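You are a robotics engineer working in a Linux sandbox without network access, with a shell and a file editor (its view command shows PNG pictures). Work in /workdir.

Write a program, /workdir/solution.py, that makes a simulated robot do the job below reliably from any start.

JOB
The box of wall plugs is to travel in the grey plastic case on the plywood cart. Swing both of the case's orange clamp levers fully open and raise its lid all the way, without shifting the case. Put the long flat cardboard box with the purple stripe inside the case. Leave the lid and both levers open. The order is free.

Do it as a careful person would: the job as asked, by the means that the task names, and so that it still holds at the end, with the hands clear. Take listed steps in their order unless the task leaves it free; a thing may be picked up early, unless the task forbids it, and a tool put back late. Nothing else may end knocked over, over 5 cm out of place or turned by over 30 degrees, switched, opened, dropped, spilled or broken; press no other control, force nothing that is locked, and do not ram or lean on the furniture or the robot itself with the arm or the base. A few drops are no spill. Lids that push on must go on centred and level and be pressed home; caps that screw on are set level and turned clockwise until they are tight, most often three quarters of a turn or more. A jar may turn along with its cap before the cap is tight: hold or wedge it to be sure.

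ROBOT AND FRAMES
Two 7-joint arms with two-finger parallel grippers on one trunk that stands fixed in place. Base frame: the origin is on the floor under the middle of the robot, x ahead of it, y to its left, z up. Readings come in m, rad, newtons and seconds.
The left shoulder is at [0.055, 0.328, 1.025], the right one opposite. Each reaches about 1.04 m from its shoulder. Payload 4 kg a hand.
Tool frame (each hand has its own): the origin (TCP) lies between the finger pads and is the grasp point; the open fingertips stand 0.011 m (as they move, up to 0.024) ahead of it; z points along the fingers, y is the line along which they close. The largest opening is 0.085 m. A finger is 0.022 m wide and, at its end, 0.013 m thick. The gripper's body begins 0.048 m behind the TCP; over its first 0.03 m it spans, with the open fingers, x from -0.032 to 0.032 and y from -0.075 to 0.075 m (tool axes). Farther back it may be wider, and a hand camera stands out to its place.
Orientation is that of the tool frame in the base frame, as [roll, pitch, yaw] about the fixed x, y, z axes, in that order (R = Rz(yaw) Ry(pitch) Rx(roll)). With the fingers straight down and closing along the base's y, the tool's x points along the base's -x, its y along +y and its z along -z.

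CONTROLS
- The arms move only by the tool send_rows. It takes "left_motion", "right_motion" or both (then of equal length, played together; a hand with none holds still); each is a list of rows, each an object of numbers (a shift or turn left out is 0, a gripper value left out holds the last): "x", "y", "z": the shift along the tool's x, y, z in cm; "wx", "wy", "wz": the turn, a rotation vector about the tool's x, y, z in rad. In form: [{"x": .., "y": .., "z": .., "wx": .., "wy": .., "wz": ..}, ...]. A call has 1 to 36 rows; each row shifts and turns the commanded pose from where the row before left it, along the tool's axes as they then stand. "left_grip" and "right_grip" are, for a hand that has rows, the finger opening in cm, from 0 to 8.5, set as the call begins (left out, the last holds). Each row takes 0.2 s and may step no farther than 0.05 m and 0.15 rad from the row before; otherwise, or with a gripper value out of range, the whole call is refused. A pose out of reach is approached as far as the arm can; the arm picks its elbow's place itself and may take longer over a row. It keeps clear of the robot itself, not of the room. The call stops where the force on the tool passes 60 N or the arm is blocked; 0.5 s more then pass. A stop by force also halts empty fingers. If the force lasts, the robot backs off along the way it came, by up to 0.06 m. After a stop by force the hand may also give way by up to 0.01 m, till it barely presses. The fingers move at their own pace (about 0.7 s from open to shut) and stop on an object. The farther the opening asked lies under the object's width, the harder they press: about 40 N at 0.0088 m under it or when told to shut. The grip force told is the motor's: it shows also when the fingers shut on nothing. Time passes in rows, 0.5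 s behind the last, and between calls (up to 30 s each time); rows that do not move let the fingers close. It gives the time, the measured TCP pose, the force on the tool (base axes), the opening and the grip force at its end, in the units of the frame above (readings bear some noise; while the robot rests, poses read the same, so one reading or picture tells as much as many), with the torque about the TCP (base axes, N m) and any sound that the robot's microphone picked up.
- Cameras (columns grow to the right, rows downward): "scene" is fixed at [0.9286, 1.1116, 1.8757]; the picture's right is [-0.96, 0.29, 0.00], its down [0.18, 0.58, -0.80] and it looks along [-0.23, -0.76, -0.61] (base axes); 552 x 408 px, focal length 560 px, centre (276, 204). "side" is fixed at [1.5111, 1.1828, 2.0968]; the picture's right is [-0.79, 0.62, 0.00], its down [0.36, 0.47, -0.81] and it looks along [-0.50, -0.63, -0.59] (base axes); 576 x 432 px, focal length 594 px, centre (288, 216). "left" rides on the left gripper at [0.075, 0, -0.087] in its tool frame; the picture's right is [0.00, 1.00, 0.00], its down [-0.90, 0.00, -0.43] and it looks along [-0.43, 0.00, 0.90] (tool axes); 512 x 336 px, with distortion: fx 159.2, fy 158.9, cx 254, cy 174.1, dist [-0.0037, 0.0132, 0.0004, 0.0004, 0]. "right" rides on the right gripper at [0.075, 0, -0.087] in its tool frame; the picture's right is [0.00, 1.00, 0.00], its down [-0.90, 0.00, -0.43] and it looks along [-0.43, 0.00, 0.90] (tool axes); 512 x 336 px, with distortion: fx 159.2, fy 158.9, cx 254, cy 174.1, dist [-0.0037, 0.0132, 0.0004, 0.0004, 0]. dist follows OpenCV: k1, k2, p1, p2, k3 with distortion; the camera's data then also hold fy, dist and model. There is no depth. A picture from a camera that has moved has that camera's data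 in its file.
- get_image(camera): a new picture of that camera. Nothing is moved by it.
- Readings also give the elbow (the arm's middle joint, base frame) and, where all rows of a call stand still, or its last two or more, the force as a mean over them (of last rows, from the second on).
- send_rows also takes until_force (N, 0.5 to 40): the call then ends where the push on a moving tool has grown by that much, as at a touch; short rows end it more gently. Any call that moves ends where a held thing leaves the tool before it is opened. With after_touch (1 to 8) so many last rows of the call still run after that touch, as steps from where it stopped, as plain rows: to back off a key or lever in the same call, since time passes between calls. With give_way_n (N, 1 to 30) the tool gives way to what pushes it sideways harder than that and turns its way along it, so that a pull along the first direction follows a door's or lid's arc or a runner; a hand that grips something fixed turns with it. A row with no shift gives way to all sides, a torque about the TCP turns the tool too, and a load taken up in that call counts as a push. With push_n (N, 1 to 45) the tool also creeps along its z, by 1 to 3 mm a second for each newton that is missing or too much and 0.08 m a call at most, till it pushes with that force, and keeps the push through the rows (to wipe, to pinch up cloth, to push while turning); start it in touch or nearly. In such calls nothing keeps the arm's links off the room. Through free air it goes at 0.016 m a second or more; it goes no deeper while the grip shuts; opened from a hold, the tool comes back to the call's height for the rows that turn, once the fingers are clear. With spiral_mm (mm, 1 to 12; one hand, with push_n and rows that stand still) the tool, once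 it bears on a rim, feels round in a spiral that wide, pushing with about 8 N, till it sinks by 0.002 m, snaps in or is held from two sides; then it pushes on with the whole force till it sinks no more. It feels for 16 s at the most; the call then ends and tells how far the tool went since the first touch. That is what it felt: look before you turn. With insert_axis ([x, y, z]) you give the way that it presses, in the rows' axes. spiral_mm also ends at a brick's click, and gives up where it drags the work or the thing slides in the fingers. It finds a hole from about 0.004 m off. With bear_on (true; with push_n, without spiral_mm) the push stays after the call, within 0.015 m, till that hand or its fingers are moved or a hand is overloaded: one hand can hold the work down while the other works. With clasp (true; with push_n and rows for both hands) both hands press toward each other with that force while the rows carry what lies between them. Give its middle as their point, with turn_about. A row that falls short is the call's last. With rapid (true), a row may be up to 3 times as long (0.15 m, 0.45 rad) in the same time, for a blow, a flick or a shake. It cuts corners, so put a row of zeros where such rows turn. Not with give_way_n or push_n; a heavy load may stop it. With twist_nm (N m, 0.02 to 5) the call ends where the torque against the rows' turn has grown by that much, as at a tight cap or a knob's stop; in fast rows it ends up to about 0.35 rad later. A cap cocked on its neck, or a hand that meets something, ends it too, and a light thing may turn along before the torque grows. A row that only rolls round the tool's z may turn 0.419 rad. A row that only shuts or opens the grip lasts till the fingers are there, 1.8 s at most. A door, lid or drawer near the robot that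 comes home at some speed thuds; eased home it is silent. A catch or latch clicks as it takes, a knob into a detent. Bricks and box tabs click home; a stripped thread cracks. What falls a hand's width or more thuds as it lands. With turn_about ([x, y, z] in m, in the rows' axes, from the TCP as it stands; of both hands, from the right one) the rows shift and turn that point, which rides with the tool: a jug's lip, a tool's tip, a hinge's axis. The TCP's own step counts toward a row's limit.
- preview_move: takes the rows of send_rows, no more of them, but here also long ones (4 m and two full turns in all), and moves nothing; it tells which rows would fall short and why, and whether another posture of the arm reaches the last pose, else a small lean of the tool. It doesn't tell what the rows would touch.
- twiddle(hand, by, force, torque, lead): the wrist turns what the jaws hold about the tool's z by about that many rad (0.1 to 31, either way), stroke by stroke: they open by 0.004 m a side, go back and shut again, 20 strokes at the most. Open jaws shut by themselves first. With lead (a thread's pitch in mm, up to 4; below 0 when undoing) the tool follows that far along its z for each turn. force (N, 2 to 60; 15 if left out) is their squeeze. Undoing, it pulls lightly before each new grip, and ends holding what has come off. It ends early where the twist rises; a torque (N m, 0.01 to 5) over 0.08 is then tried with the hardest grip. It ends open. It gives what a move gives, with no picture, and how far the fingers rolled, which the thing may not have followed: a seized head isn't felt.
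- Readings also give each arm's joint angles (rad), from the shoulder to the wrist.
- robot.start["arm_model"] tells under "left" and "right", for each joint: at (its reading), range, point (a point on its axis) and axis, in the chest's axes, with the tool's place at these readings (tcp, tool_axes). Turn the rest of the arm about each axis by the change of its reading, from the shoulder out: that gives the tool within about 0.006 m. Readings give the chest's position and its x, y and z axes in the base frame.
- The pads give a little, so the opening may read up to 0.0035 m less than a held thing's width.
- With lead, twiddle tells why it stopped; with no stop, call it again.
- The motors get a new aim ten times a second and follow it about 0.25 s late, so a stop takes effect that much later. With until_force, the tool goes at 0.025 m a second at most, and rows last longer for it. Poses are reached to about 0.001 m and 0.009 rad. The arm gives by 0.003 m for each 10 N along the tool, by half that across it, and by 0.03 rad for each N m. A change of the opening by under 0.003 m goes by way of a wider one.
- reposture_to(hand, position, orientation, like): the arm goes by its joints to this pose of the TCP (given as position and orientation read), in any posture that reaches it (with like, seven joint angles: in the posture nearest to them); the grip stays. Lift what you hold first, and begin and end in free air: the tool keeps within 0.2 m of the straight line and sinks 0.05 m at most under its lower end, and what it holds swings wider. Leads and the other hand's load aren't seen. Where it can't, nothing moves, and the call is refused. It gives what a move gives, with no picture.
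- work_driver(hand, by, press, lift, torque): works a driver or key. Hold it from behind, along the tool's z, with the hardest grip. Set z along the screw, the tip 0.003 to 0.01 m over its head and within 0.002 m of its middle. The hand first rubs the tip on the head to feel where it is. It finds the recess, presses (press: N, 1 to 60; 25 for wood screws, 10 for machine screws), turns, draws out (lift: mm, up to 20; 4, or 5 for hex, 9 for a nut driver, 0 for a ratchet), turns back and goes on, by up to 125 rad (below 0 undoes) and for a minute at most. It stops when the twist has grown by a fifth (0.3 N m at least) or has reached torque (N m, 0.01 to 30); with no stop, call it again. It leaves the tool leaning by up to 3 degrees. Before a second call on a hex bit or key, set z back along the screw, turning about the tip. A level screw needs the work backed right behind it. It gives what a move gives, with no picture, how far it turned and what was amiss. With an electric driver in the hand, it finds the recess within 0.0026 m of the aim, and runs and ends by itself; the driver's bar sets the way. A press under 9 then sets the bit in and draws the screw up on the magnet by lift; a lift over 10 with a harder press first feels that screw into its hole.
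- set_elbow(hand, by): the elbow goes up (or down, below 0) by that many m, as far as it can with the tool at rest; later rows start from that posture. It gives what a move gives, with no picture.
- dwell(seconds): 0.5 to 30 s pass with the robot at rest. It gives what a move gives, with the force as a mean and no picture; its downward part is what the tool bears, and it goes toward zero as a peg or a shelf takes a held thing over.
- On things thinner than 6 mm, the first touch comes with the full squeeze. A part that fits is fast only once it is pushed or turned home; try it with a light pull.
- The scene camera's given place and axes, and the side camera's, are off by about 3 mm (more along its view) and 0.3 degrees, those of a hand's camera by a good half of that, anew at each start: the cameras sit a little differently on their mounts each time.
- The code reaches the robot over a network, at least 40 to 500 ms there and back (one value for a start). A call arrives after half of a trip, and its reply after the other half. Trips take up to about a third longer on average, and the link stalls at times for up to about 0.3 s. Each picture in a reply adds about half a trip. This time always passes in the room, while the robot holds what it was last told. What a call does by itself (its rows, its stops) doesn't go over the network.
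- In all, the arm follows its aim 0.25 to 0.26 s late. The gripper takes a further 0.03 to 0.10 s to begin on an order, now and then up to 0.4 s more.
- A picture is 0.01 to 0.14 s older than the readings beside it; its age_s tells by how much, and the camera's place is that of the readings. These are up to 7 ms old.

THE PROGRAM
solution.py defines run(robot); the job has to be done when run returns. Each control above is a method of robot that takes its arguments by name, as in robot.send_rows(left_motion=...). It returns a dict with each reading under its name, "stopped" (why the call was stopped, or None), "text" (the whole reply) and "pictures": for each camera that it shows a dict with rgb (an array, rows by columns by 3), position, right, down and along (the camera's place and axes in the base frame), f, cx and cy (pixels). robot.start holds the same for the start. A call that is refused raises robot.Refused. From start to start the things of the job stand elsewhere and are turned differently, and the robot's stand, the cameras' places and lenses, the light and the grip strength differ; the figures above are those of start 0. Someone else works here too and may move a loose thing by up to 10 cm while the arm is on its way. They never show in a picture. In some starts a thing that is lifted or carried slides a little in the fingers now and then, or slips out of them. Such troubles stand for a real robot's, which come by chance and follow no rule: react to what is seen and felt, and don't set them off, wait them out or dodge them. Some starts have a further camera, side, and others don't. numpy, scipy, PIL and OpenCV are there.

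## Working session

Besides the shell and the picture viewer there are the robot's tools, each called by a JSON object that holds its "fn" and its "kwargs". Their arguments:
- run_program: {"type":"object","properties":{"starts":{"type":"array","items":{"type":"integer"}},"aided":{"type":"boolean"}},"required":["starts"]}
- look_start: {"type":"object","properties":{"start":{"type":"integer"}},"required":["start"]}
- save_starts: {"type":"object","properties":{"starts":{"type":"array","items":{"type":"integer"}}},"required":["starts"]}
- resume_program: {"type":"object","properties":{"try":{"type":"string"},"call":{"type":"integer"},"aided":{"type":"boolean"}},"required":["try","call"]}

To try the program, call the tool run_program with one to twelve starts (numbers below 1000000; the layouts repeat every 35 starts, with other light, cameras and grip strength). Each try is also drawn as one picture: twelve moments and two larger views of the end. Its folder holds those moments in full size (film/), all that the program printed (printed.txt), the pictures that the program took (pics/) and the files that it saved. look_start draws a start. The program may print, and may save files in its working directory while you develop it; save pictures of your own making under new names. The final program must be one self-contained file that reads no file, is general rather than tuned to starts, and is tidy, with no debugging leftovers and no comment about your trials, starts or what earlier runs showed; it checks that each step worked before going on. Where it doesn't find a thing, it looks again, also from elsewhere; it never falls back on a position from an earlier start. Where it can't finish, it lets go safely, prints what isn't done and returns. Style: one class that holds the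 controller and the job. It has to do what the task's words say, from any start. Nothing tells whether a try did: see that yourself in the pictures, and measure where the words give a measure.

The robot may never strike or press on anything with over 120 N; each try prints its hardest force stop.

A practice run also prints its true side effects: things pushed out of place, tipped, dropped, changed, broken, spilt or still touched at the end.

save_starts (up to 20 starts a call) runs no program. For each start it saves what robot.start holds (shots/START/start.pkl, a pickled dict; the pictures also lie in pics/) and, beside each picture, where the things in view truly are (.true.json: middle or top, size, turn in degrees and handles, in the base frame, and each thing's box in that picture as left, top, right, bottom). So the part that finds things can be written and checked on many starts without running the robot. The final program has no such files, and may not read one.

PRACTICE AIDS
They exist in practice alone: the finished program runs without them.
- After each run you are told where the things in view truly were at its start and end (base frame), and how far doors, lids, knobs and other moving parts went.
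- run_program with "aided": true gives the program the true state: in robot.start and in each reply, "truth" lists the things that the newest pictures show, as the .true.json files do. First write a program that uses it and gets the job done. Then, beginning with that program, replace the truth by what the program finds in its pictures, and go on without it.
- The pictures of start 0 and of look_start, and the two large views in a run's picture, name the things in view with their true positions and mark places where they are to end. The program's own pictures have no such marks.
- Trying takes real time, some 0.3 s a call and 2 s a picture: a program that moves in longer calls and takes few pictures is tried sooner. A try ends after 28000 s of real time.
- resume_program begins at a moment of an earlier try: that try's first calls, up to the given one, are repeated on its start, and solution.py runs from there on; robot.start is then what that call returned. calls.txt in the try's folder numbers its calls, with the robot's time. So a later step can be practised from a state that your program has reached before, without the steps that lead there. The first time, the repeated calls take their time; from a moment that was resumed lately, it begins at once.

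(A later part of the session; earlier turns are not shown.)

```bash
cd /workdir && cat src/25_boxplans.py src/30_vision.py
```

```text
def plan_look(shoulder, points, hand, case, lid, rolls):
    """A tool pose from which the hand's camera sees the points over the fingers, steeply and from near by."""
    middle = points.mean(0)

    def lay_out(choice):
        axes = aimed(shoulder, middle, choice[:, :3])
        return pose(middle, axes) @ pose(choice[:, 3:4] * X - choice[:, 4:] * Z - CAMERA[:3, 3])

    def score(choice):
        tools = lay_out(choice)
        eyes = tools @ CAMERA
        seen = place(np.linalg.inv(eyes), points)
        across, down = np.moveaxis(seen[..., :2] / np.maximum(seen[..., 2:], 0.01), -1, 0)
        framed = np.minimum.reduce([1.5 - np.abs(across), 1.0 + down, 0.15 - down]).min(-1)
        rays = points - eyes[:, None, :3, 3]
        free, _ = travel(grown(eyes @ pose(axes=0.001 * np.eye(3)), 0.01)[:, None, None], case[:1], rays)
        parts = tools[:, None] @ hand
        room = clearance(parts, np.concatenate([case, SURROUNDINGS]), 0.05)
        return (merit(framed, 0.1) + merit(room, 0.05) - 3 * ((free > 0) & (free < 0.9)).mean(-1) - 5 * choice[:, 4]
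                - 2 * unit(rays)[..., 2].mean(-1) + arm_merit(shoulder, tools[:, None], hand, lid))

    choice, value = search(score, [(15, 100), (-70, 70), rolls, (-0.08, 0.08), (0.18, 0.5)], 300, 8)
    return value, lay_out(choice[None])[0]


def grasp_on(shape, shift, pitch):
    """Tool poses in a box's frame: shifted along its top, pitched down from its x, and closing across it.

    The lower the pitch, the shallower the grasp, so that the links behind the pads don't pinch the box's edges.
    """
    pitch = np.radians(pitch)[..., None]
    depth = np.minimum(GRIP_DEPTH, 0.028 * np.sin(pitch) - 0.0195 * np.cos(pitch) - 0.005)
    return pose(shift[..., None] * X + (shape[2, 2] - depth) * Z, spin(pitch * Y) @ np.array([Z, -Y, X]))


def rise_from(tools, height, back):
    """Tool poses on the way up from the given ones, drawn back a little against the fingers' heading."""
    step = height * Z - back[..., None] * unit(tools[..., :3, 2] * [1, 1, 0])
    return pose(step[..., None, :] * np.array([[0], [0.5], [1]])) @ tools[..., None, :, :]


def pick_merit(shoulder, box, shape, grasps, case):
    """Score of grasps on a box where it lies, and the ways up from them."""
    hand = hand_blocks(FULL_OPENING)
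    path = rise_from(box @ grasps, 0.09, np.full(len(grasps), 0.035))
    closed = clearance((grasps[:, None] @ hand_blocks(2 * shape[1, 1]))[:, 8:], shape[None], 0.01)
    room = clearance(path[:, :, None] @ hand, case, 0.015).min(1)
    return (merit(closed, 0.01) + merit(room, 0.015) - (grasps[:, 0, 3] / 0.07) ** 2
            + arm_merit(shoulder, path[:, ::2], hand, LID_OPEN)), path


def place_merit(shoulder, shape, grasps, choice, case, contents):
    """Score of places on the case's floor for the box in these grasps, and the ways up from them."""
    hand = hand_blocks(2 * shape[1, 1] + RELEASE)
    ahead = np.degrees(np.arctan2(-shoulder[1], -shoulder[0]))
    box = pose(choice[:, :1] * X + choice[:, 1:2] * Y + (FLOOR + shape[2, 2]) * Z,
               spin(np.radians(ahead + choice[:, 2:3]) * Z))
    path = rise_from(box @ grasps, 0.11, choice[:, 3])
    boxes = path @ (np.linalg.inv(grasps) @ shape)[:, None]
    parts = path[:, :, None] @ hand
    room = np.minimum(clearance(parts, case[:-1], 0.02), clearance(boxes[:, :, None], case[:-1], 0.02)).min(1)
    lowest = np.concatenate([boxes[:, :1], parts[:, 0, :FINGERS]], 1)
    return (merit(room, 0.018) + 0.5 * np.maximum(merit(clearance(lowest, contents, 0.012), 0.012), -6)
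            + arm_merit(shoulder, path[:, ::2], hand, LID_OPEN)), path


GRASPS = [(-0.052, 0.052), (35, 90)]
APPROACH = 0.09
PLACES = [(-0.1, 0.1), (-0.15, 0.15), (-100, 100), (0, 0.06)]


def plan_place(shoulder, shape, grasp, case, contents):
    """The score of the best place for a box that is held in this grasp, and the way up from it."""
    turned = grasp if grasp[0, 2] > 0 else HALF_TURN @ grasp

    def lay_out(choice):
        return place_merit(shoulder, shape, np.tile(turned, (len(choice), 1, 1)), choice, case, contents)

    choice, value = search(lambda choice: lay_out(choice)[0], PLACES, 1000, 16)
    return value, lay_out(choice[None])[1][0]


def plan_grasp(shoulder, shape, case, contents, merit_of):
    """The score and the grasp that is best both for putting the box into the case and by a further measure."""
    def score(choice):
        grasps = grasp_on(shape, *choice.T[:2])
        return merit_of(grasps) + place_merit(shoulder, shape, grasps, choice[:, 2:], case, contents)[0]

    choice, value = search(score, GRASPS + PLACES, 1500, 24)
    return value, grasp_on(shape, *choice[:2])


def sharing_merit(grasps, other):
    """Score of grasps for their room beside another hand's grasp on the same box."""
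    hand = hand_blocks(FULL_OPENING)
    return merit(clearance(grasps[:, None] @ hand, other @ hand) - 0.02, 0.03)


def plan_offer(shoulder, box, shape, case):
    """The score and the grasp with which a hand best picks the box up so as to leave its far end to the other."""
    taken = HALF_TURN @ grasp_on(shape, np.array(-0.048), np.array(58.0))

    def score(choice):
        grasps = grasp_on(shape, *choice.T)
        return pick_merit(shoulder, box, shape, grasps, case)[0] + sharing_merit(grasps, taken)

    choice, value = search(score, GRASPS, 200, 6)
    return value, grasp_on(shape, *choice)


def astray(points, start, end):
    """How far points lie to the side of the stretch between two places, as seen from above."""
    offsets, way = (points - start)[..., :2], (end - start)[:2]
    return np.linalg.norm(offsets - np.clip(offsets @ way / (way @ way + 1e-9), 0, 1)[..., None] * way, axis=-1)


def plan_meeting(shoulders, grasps, shape, obstacles, source):
    """The score and the box's pose where two hands best hold it together: low, over its way from source to case."""
    hand = hand_blocks(FULL_OPENING)
    across = unit(shoulders[1] - shoulders[0]) * np.sign(grasps[0][0, 2])
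    facing = pose(axes=spin(np.arctan2(across[1], across[0]) * Z))

    def lay_out(choice):
        return pose(choice[:, :3]) @ facing @ shifted(choice * [0, 0, 0, 1, 1, 1])

    def score(choice):
        boxes = lay_out(choice)
        value, arms = -3 * choice[:, 2] - 60 * astray(choice[:, :3], source, 0 * source) ** 2, []
        for shoulder, grasp, fixed in zip(shoulders, grasps, obstacles):
            path = boxes[:, None] @ grasp @ pose(np.outer([0, -APPROACH], Z))
            parts = np.concatenate([path[:, 0, None] @ hand, (boxes @ shape)[:, None]], 1)
            room = clearance(parts, np.concatenate([fixed, SURROUNDINGS]), 0.05)
            value += arm_merit(shoulder, path, hand, LID_OPEN) + merit(room, 0.05)
            arms.append(arm_shape(shoulder, path)[1][:, 0])
        return value + merit(clearance(*arms) - 0.03, 0.05)

    choice, value = search(score, [(-0.4, 0.4), (-0.4, 0.4), (0.25, 0.55), (-60, 60), (-25, 25), (-90, 90)], 1000, 16)
    return value, lay_out(choice[None])[0]


# ---------------------------------------------------------------- seeing

def view_of(picture, hiding):
    """A picture with its camera's pose, and with the blocks that may hide things from it."""
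    axes = np.array([picture['right'], picture['down'], picture['along']]).T
    shades = np.log(np.asarray(picture['rgb'], np.float32) + 12)
    return dict(picture, eye=pose(picture['position'], axes), shades=shades, hiding=hiding)


def within(frame, view):
    """The same view, told in another frame."""
    return dict(view, eye=np.linalg.inv(frame) @ view['eye'], hiding=np.linalg.inv(frame) @ view['hiding'])


def project(view, points):
    """The columns and rows at which points appear, and whether they lie within the picture."""
    offsets = (points - view['eye'][:3, 3]).reshape(-1, 3)
    x, y, depth = (view['eye'][:3, :3].T @ offsets.T).reshape((3,) + points.shape[:-1]).astype(np.float32)
    x, y = x / np.maximum(depth, 1e-3), y / np.maximum(depth, 1e-3)
    k1, k2, p1, p2, k3 = np.float32(view.get('dist', np.zeros(5)))
    r = np.minimum(x * x + y * y, 4)
    bulge = 1 + r * (k1 + r * (k2 + r * k3)) + 2 * p1 * y + 2 * p2 * x
    column = view['cx'] + view['f'] * (x * bulge + p2 * r)
    row = view['cy'] + view.get('fy', view['f']) * (y * bulge + p1 * r)
    rows, columns, _ = view['shades'].shape
    return np.stack([column, row], -1), (r < 4) & (column > 2) & (row > 2) & (column < columns - 3) & (row < rows - 3)


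def sample(image, spots):
    maps = np.clip(spots, -1e4, 1e4).astype(np.float32).reshape(len(spots), -1, 2)
    values = cv2.remap(image, maps, None, cv2.INTER_LINEAR, borderMode=cv2.BORDER_REPLICATE)
    return values.reshape(spots.shape[:-1] + image.shape[2:])


def first_hit(eye, points, blocks):
    """At what share of the way from the eye to each point it first meets one of the blocks (inf: never)."""
    shares = np.full(points.shape[:-1], np.inf)
    for inverse in np.linalg.inv(blocks):
        start, way = place(inverse, eye[None, :3, 3])[0], (points - eye[:3, 3]) @ inverse[:3, :3].T
        way = np.where(np.abs(way) < 1e-9, 1e-9, way)
        enter, leave = (-start / way - 1 / np.abs(way)).max(-1), (-start / way + 1 / np.abs(way)).min(-1)
        shares = np.where((enter < leave) & (enter > 0), np.minimum(enter, shares), shares)
    return shares


def in_sight(view, points, blocks=np.zeros((0, 4, 4))):
    return project(view, points)[1] & (first_hit(view['eye'], points, np.concatenate([view['hiding'], blocks])) > 1)


def grid(xs, ys, z):
    return np.stack(np.broadcast_arrays(np.asarray(xs)[:, None], np.asarray(ys), z), -1)


def outline(xs, ys, z, piece=0.04):
    """The edges of a level rectangle, cut into pieces of five points each."""
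    corners = grid(xs, ys, z)[[0, 0, 1, 1, 0], [0, 1, 1, 0, 0]]
    return np.concatenate([np.linspace(a, b, 5 * int(np.ceil(np.linalg.norm(b - a) / piece)) + 2)[1:-1].reshape(-1, 5, 3)
                           for a, b in zip(corners, corners[1:])])


def contrast(view, edges, width):
    """How clearly the colour changes across pieces of edge, from 0 to 1, within so many pixels."""
    spots, _ = project(view, edges)
    across = width * unit(spots[..., -1:, :] - spots[..., :1, :])[..., ::-1] * [1, -1]
    image = cv2.GaussianBlur(view['shades'], (0, 0), 0.7 * width)
    step = np.linalg.norm((sample(image, spots + across) - sample(image, spots - across)).mean(-2), axis=-1)
    return step / (step + 0.3)


RIBS = [(-0.1178, -0.0977), (0.0977, 0.1178)]
RIB_END, RIB_TOP = 0.1035, 0.111
LID_EDGES = np.concatenate([outline((-0.1278, 0.1278), (-0.1785, 0.1785), 0.1074)]
                           + [outline((-RIB_END, RIB_END), rib, RIB_TOP) for rib in RIBS])
RIM_EDGES = outline((-0.13, 0.13), (-0.18, 0.18), 0.085)


def spot_case(view):
    """Searches the bench for a plain lid with two dark ribs. Gives the likeness and the pose, front or back."""
    cell = 0.0065
    points = grid(np.arange(0.25, 1.3, cell), np.arange(-0.8, 0.8, cell), LID_TOP)
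    seen = in_sight(view, points).astype(np.float32)
    shades = sample(view['shades'], project(view, points)[0])
    grey = shades.mean(-1)
    grey, tint = grey - ndimage.median_filter(grey, 9), shades[..., 0] - shades[..., 2]
    layers = seen[..., None] * np.stack([seen, -grey, tint, grey ** 2 + tint ** 2], -1)
    cells, best = grid(*[np.arange(-33, 34) * cell] * 2, 0), (0, pose())
    for yaw in np.radians(np.arange(0, 180, 3)):
        x, y, _ = np.moveaxis(np.abs(cells @ spin(yaw * Z)), -1, 0)
        lid = (x < 0.12) & (y < 0.17)
        ribs = (x < RIB_END) & (y > RIBS[1][0]) & (y < RIBS[1][1])
        (count, dark, tinted, power), (on_ribs, ribs_dark, _, _) = (
            np.moveaxis(cv2.filter2D(layers, -1, mask.astype(np.float32), borderType=cv2.BORDER_CONSTANT), -1, 0)
            for mask in (lid, ribs))
        count = np.maximum(count, 1)
        spread = (power - (dark ** 2 + tinted ** 2) / count + 0.001 * lid.sum()) * ribs.sum()
        likeness = (ribs_dark - dark * on_ribs / count) / np.sqrt(np.maximum(spread, 1))
        if likeness.max() > best[0]:
            best = likeness.max(), pose(points.reshape(-1, 3)[likeness.argmax()] * [1, 1, 0], spin(yaw * Z))
    return best


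def fit_edges(view, edges, reach):
    """Moves edges within a reach till they lie on the picture's. Gives their mean contrast and the motion."""
    motion = pose()
    for share, width in ((1, 2.0), (0.2, 1.0)):
        moved = place(motion, edges)
        moved = moved[in_sight(view, moved).all(-1)]
        if len(moved) < 12:
            return 0, motion
        choice, value = search(lambda choice: contrast(view, place(shifted(choice)[:, None], moved), width).mean(-1),
                               np.outer([reach, reach, 0.7 * reach, 200 * reach], [-share, share]))
        motion = shifted(choice) @ motion
    return value, motion


def settle(motions, eyes):
    """The level motion that explains those which one camera saw from several poses, sitting a little off its mount."""
    system = np.vstack([np.hstack([np.eye(3)[:, :2], eye[:3, :3]]) for eye in eyes] + [0.3 * np.eye(5)[2:]])
    x, y = np.linalg.lstsq(system, np.r_[motions[:, :3, 3].ravel(), 0, 0, 0], rcond=None)[0][:2]
    return pose((x, y, 0), spin(np.arcsin(motions[:, 1, 0]).mean() * Z))


def lid_angle(view):
    """The angle at which the outline of a lid that stands open best lies on the picture's edges; None if none does."""
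    angles, matches = np.arange(76, 109), []
    edges = np.concatenate([RIM_EDGES, outline((-0.1278, 0.1278), (-0.1785, 0.1785), 0.1074)])
    for lid in lid_frame(angles):
        moved = place(lid, edges[edges[:, 2, 0] > 0])
        seen = in_sight(view, moved, grown(lid @ LID, -0.004)[None]).all(-1)
        matches.append((contrast(view, moved, 1.0) * seen).sum() / (seen.sum() + 3))
    return angles[np.argmax(matches)] if max(matches) > 0.3 else None
```

```bash
cd /workdir && cat src/35_boxvision.py; cat dev/aid.py dev/mk.sh dev/sum2.py; ls
```

```text
# What is printed on each long face of the box: mean colour, and extent in hundredths from the left and the top.
PRINT = [((218, 175, 112), 0, 100, 0, 100), ((88, 65, 95), 0, 100, 0, 25), ((160, 140, 145), 5, 54, 3, 23),
         ((125, 102, 68), 20, 80, 31, 59), ((180, 142, 102), 5, 30, 64, 80), ((185, 170, 150), 68, 96, 68, 95)]
BACKGROUND = (140, 110, 75)
TONES = np.array([[0.2, 0.2, 0.2], [0, -1.2, 1.2], [0.8, -0.8, 0]], np.float32).T      # brightness and two hues


def levelled(tones, seen):
    """The tones at a face's points in sight, less their mean. Brightness is levelled row by row, against shadows."""
    sums, counts = (tones * seen).sum(-2, keepdims=True), seen.sum(-2, keepdims=True)
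    return seen * (tones - np.where(X, sums / np.maximum(counts, 1), sums.sum(-3, keepdims=True) / counts.sum()))


def box_faces(view, box, shape, blur):
    """For each long face in sight: its points in the box's frame, which are seen, its print either way up, its weight."""
    image = np.zeros((100, 100, 3), np.float32)
    for colour, left, right, top, bottom in PRINT:
        image[left:right, top:bottom] = TONES.T @ np.log((np.array(colour) + 12) / (np.array(BACKGROUND) + 12))
    faces = []
    for roll in range(4):
        face = shape @ pose(axes=spin(roll * np.pi / 2 * X))
        points = place(face, grid(np.linspace(0.95, -0.95, 20), np.linspace(-0.89, 0.91, 11), 1.01))
        seen = in_sight(view, place(box, points))[..., None].astype(np.float32)
        facing = unit(view['eye'][:3, 3] - box[:3, 3]) @ unit((box @ face)[:3, 2])
        if facing > 0.25 and seen.mean() > 0.2:
            soft = ndimage.gaussian_filter(image, (blur / 0.00175, blur / 0.00046 / facing, 0), mode='constant')[2::5, 5:96:9]
            faces.append((points, seen, levelled(np.stack([soft, soft[::-1, ::-1]]), seen), facing * seen.mean()))
    return faces


def fit_box(view, box, shape, reach, tries=600):
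    """Moves the box till its print matches the picture. Gives the likeness and the pose.

    The reach is that of shifts along the box's x, y, z and along the line of sight, and of turns about its z, y, x.
    """
    value = 0
    for share, blur in ((1, 0.004), (0.25, 0.002)):
        sight = (box[:3, 3] - view['eye'][:3, 3]) @ box[:3, :3]
        pixel = np.linalg.norm(sight) / view['f']
        image = cv2.GaussianBlur(view['shades'], (0, 0), max(blur / pixel, 0.5)) @ TONES
        faces = box_faces(view, box, shape, np.hypot(blur, 0.7 * pixel))
        if not faces:
            return 0, box
        edges = outline(shape[0, 0] * np.array([-1, 1]), shape[1, 1] * np.array([-1, 1]), shape[2, 2], 0.02)
        edges = edges[in_sight(view, place(box, edges)).all(-1)]

        def lay_out(choice):
            return box @ pose(choice[..., 3:4] * unit(sight)) @ shifted(np.delete(choice, 3, -1))

        def likeness(choice):
            total = 0
            for points, seen, prints, weight in faces:
                found = levelled(sample(image, project(view, place(lay_out(choice)[:, None], points))[0]), seen)[:, None]
                total += weight * (2 * (found * prints).sum((2, 3, 4)) / (found ** 2 + prints ** 2).sum((2, 3, 4))).max(1)
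            return total / sum(face[3] for face in faces)

        def score(choice):
            if len(edges) < 4:
                return likeness(choice)
            moved = place(lay_out(choice)[:, None], edges)
            return likeness(choice) + 0.5 * contrast(view, moved, max(1.2, 0.6 * blur / pixel)).mean(-1)

        choice, _ = search(score, np.outer(reach, [-share, share]), tries, 16)
        value, box = likeness(choice[None])[0], lay_out(choice)
    return value, box


def spot_box(view):
    """Searches round purple patches for the box, lying flat or on its side. Gives the likeness, pose and shape."""
    level, eye = 0.13, view['eye'][:3, 3]
    points = grid(np.arange(0.2, 1.35, 0.004), np.arange(-0.8, 0.9, 0.004), level)
    red, green, blue = np.moveaxis(sample(view['shades'], project(view, points)[0]), -1, 0)
    purple = (blue - green > 0.12) & (red - green > 0.04) & (blue - red > -0.12)
    purple[purple] = in_sight(view, points[purple])
    labels = ndimage.label(ndimage.binary_dilation(purple, iterations=3))[0] * purple
    sizes, best = np.bincount(labels.ravel())[1:], (0, pose(), PLUG_BOX)
    for label in np.argsort(-sizes)[:3]:
        if sizes[label] < 15 or best[0] > 0.75:
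            break
        patch = points[labels == label + 1]
        along = np.linalg.eigh(np.cov(patch[:, :2].T))[1][:, 1]
        guess = pose(patch.mean(0), spin(np.arctan2(along[1], along[0]) * Z))
        depth = 0.12 / abs(unit(patch.mean(0) - eye)[2])
        for shape in (PLUG_BOX, ON_ITS_SIDE):
            value, box = fit_box(view, guess, shape, [0.06, 0.045, 0, depth, 14], 2000)
            value, box = fit_box(view, box, shape, [0.01, 0.005, 0, 0.25 * depth, 4], 200)
            if value > best[0] + 0.02:
                best = value, box, shape
    return best


def slide_between(before, now, shape):
    """How a held box has slid between the pads, from two views of that hand's camera, the first in the box's frame.

    Gives the likeness of its print in the two views, and the motion.
    """
    points = place(shape, grid(np.linspace(-0.97, 0.97, 60), np.linspace(-0.9, 0.9, 18), 1).reshape(-1, 3))
    points = points[in_sight(before, points)]

    def fit(motion, share, blur, tries):
        first, second = (cv2.GaussianBlur(grey, (0, 0), blur) - cv2.GaussianBlur(grey, (0, 0), 2 * blur)
                         for grey in (before['shades'].mean(-1), now['shades'].mean(-1)))
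        known = unit(np.tanh(10 * sample(first, project(before, points[None])[0])[0]))

        def lay_out(choice):
            return motion @ pose(choice[..., :1] * X + choice[..., 1:2] * Z, spin(np.radians(choice[..., 2:]) * Y))

        def likeness(choice):
            return unit(np.tanh(10 * sample(second, project(before, place(lay_out(choice), points))[0]))) @ known

        choice, value = search(likeness, np.outer([0.035, 0.035, 30], [-share, share]), tries, 16)
        return value, lay_out(choice)

    fits = [fit(fit(pose(), share, 2, int(4000 * share))[1], 0.1, 1, 200) for share in (0.15, 0.5, 1)]
    return max(fits, key=lambda found: found[0])


def lever_angle(views, index, lid):
    """The angle at which a lever best covers the orange in the pictures; None if they don't show it."""
    angles = np.arange(0, LEVER_OPEN + 1, 2)
    shared, either = np.zeros((2, len(angles)))
    for view in views:
        span = np.arange(-0.05, 0.05, 0.0015)
        points = PIVOTS[index] + 0.025 * (X + Z) + grid(span, span, 0) @ view['eye'][:3, :3].T
        spots, inside = project(view, points)
        red, green, blue = np.moveaxis(sample(view['shades'], spots), -1, 0)
        nearest = first_hit(view['eye'], points, np.concatenate([view['hiding'], [lid_frame(lid) @ LID, BODY]]))
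        masks = np.array([first_hit(view['eye'], points, lever[None]) < nearest
                          for lever in lever_frame(index, angles) @ LEVER]) & inside
        orange = (red - green > 0.45) & (red - blue > 0.9) & masks.any(0)
        shared, either = shared + (masks & orange).sum((1, 2)), either + (masks | orange).sum((1, 2))
    match = shared / (either + 30)
    return angles[match.argmax()] if match.max() > 0.3 else None


def case_contents(view):
    """Blocks round the blue connectors on the case's floor, and one far off."""
    points = grid(np.arange(-0.12, 0.12, 0.002), np.arange(-0.17, 0.17, 0.002), 0.018)
    red, _, blue = np.moveaxis(sample(view['shades'], project(view, points)[0]), -1, 0)
    seen = in_sight(view, points, WALLS)
    tinted = seen & (blue - red > np.median((blue - red)[seen]) + 0.2)
    labels, _ = ndimage.label(ndimage.binary_closing(tinted, iterations=2))
    patches = [points[part].reshape(-1, 3)[[0, -1]].T for part in ndimage.find_objects(labels)]
    return np.array([grown(block(x, y, (-0.1, 0.1)), 0.006) for x, y, _ in patches if np.ptp(x) * np.ptp(y) > 5e-5]
                    + [block((1, 2), (1, 2), (1, 2))])

import time,sys,pickle
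np.set_printoptions(suppress=True,precision=3,linewidth=200)
def log(*a):
    with open('log.txt','a') as f: print(*a,file=f)
def true_case(T):
    l=T['wiring case lid']; a=T['wiring case first catch']; b=T['wiring case second catch']
    v=unit(np.array(b['pivot'])-a['pivot']); u=np.array([v[1],-v[0],0.])
    m=(np.array(b['pivot'])+a['pivot'])/2
    if u@(m-l['pivot'])<0: u=-u
    d=m-l['pivot']; yaw=np.arctan2(u[1],u[0])+0.6*np.arcsin(np.cross(u,d/np.linalg.norm(d[:2]))[2])
    u=np.array([np.cos(yaw),np.sin(yaw),0]); c=(2*(m-0.137*u)+np.array(l['pivot'])+0.134*u)/3
    return pose([c[0],c[1],0.88],spin(yaw*Z))
def short(M): return '[%s|%s]'%(' '.join('%.1f'%v for v in 1000*M[:3,3]),' '.join('%.1f'%v for v in np.degrees(Rotation.from_matrix(M[:3,:3]).as_rotvec())))
class Spy:
    """dev: logs each call"""
    def __init__(s,robot): s.r=robot; s.start=robot.start; s.Refused=robot.Refused; s.truth={}; s.note(robot.start); s.job=None; s.n=0
    def note(s,res):
        for t in res.get('truth') or []: s.truth[t['name']]=t
    def state(s):
        T=s.truth; j=s.job
        try:
            b=T['wall plug box']; E=np.linalg.inv(j.case)@true_case(T)
            out=[[T[k]['now'] for k in('wiring case first catch','wiring case second catch','wiring case lid')],'C[%.1f %.1f %.1f]'%(*1000*E[:2,3],np.degrees(np.arctan2(E[1,0],E[0,0]))),b['centre'],b['yaw'],b['tilt']]
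            if j.holder and j.grasp is not None: out+=['inhand',np.round(1000*(j.grasp@np.linalg.inv(j.tool(j.holder))@np.r_[b['centre'],1])[:3]).astype(int)]
            return out
        except KeyError: return ''
    def __getattr__(s,name):
        def call(**kw):
            who=[]; f=sys._getframe(1)
            while f and len(who)<3:
                if f.f_code.co_name not in('move','view','<module>','<genexpr>','<listcomp>','run','wrapped'): who.append(f.f_code.co_name)
                f=f.f_back
            who='<'.join(who)
            try: res=getattr(s.r,name)(**kw)
            except s.Refused as e: log('  REFUSED',name,who,e); raise
            s.note(res); j=s.job
            if name=='preview_move':
                if 'short' in res['text']: log('  preview',res['text'][:400])
            elif name=='get_image':
                s.n+=1
                pickle.dump(dict(pic=res['pictures'][kw['camera']],camera=kw['camera'],truth=dict(s.truth),who=who,readings={k:v for k,v in j.readings.items() if k!='pictures'},job={k:v for k,v in j.__dict__.items() if k not in('robot','readings')}),open('p%02d_%s.pkl'%(s.n,kw['camera']),'wb')); log('  pic',s.n,kw['camera'],who)
            else:
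                j.readings=res
                h=kw.get('hand') or ('left' if 'left_motion' in kw else 'right')
                T=j.tool(h); L=np.linalg.inv(j.case)@T
                sp,links,q=arm_shape(SHOULDERS[h],T[None]); el=links[0,0,:3,3]*2-SHOULDERS[h]
                snd=[l[:110] for l in res['text'].split('\n') if not l.startswith(('t:','left','right','chest'))]
                log('%5.1f'%res['t'],h[0],who,len(kw.get(h+'_motion',[])),np.round(L[:3,3]*1000).astype(int),'F',np.round(j.case[:3,:3].T@res[h+'_force'],1),'g%.0f/%.0fN'%(1000*res[h+'_finger_gap'],res[h+'_grasp_force']),'el%d'%(1000*np.linalg.norm(res[h+'_elbow']-el)),'sp%.0f'%(1000*sp[0]),*s.state(),*snd)
            return res
        return call
def traced(name,show):
    f=globals()[name]
    def wrapped(*a,**k):
        t=time.process_time(); r=f(*a,**k)
        if sys._getframe(1).f_code.co_name!='spot_box': log('    >',name,show(r,a),'%.1fs'%(time.process_time()-t))
        return r
    globals()[name]=wrapped
for _n in('plan_drag','plan_push','plan_hook','plan_look','plan_place','plan_meeting'): traced(_n,lambda r,a:'%.1f'%r[0])
for _n in('plan_grasp','plan_offer'): traced(_n,lambda r,a:'%.1f (%d,%d)'%(r[0],1000*r[1][0,3],np.degrees(np.arccos(abs(r[1][0,2])))))
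traced('plan_way',lambda r,a:'lack %d'%(1000*r[0]))
traced('spot_case',lambda r,a:'%.2f'%r[0]); traced('fit_edges',lambda r,a:'%.2f %s'%(r[0],short(r[1])))
traced('spot_box',lambda r,a:'%.2f %s %s'%(r[0],short(BENCH@r[1]),'flat' if r[2] is PLUG_BOX else 'SIDE'))
traced('fit_box',lambda r,a:'%.2f %s'%(r[0],short(np.linalg.inv(a[1])@r[1])))
for _n in('lever_angle','lid_angle'): traced(_n,lambda r,a:r)
traced('slide_between',lambda r,a:'%.2f %s'%(r[0],short(r[1])))
traced('case_contents',lambda r,a:len(r)-1)
_print=print
def print(*a,**k):
    _print(*a,**k)
    if 'file' not in k: log('PRINT',*a)
Dev=Job
def spied(robot):
    spy=Spy(robot); job=Dev(spy); spy.job=job; return spy,job
def run(robot):
    spied(robot)[1].run()
#!/bin/bash
cd /workdir; cat src/[0-9]*.py "$@" > solution.py
import sys,re,glob
for d in sorted(glob.glob(f'/workdir/runs/{sys.argv[1]}_start*'),key=lambda d:int(d.split('start')[-1])):
    L=open(d+'/log.txt').read().split('\n')
    sl=[re.search(r'slide_between (\S+) \[(\S+) \S+ (\S+)\|\S+ (\S+)',l).groups() for l in L if '> slide_between' in l]
    g=[re.search(r' g(\d+/\d+)N',l).group(1) for l in L if 'grip<close_on' in l]
    F=[]
    for l in L:
        m=re.search(r' F \[([^\]]*)\]',l)
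        if m: F.append((sum(float(v)**2 for v in m.group(1).split())**.5,l.split()[2].split('<')[0]))
    ih=[l.split('inhand')[1].split(']')[0].strip(' [') for l in L if 'inhand' in l and 'set_down' in l]
    C=[re.search(r'C\[([^\]]*)\]',l).group(1) for l in L if ' C[' in l]
    tr=lambda n:[l.split()[2] for l in L if '> '+n in l]
    print(d.split('start')[-1],'grip',g,'slide',' '.join('%s(%.0f,%.0f,%.0f)'%(a,float(b),float(c),float(e)) for a,b,c,e in sl),'ih',ih,'maxF %.1f %s'%max(F),'C',C[-1:] )
    if len(sys.argv)>2: print('     edges',*tr('fit_edges'),'| box',*tr('spot_box'),*tr('fit_box'),'| plans',*tr('plan_drag'),*tr('plan_push'),*tr('plan_hook'),*tr('plan_place'),'| lack',max(int(l.split()[3]) for l in L if '> plan_way' in l))
    for l in L:
        if ('PRINT' in l and 'The box is in' not in l) or 'REFUSED' in l or re.search('heard: (?!click)',l) or '  preview' in l: print('       !',l[:230])
dev
pics
runs
shots
solution.py
src
src_old1
src_old2
start0
view
```

```bash
cd /workdir && dev/mk.sh && python -c "import solution" && wc solution.py
```

```text
 1346  8353 68241 solution.py
```

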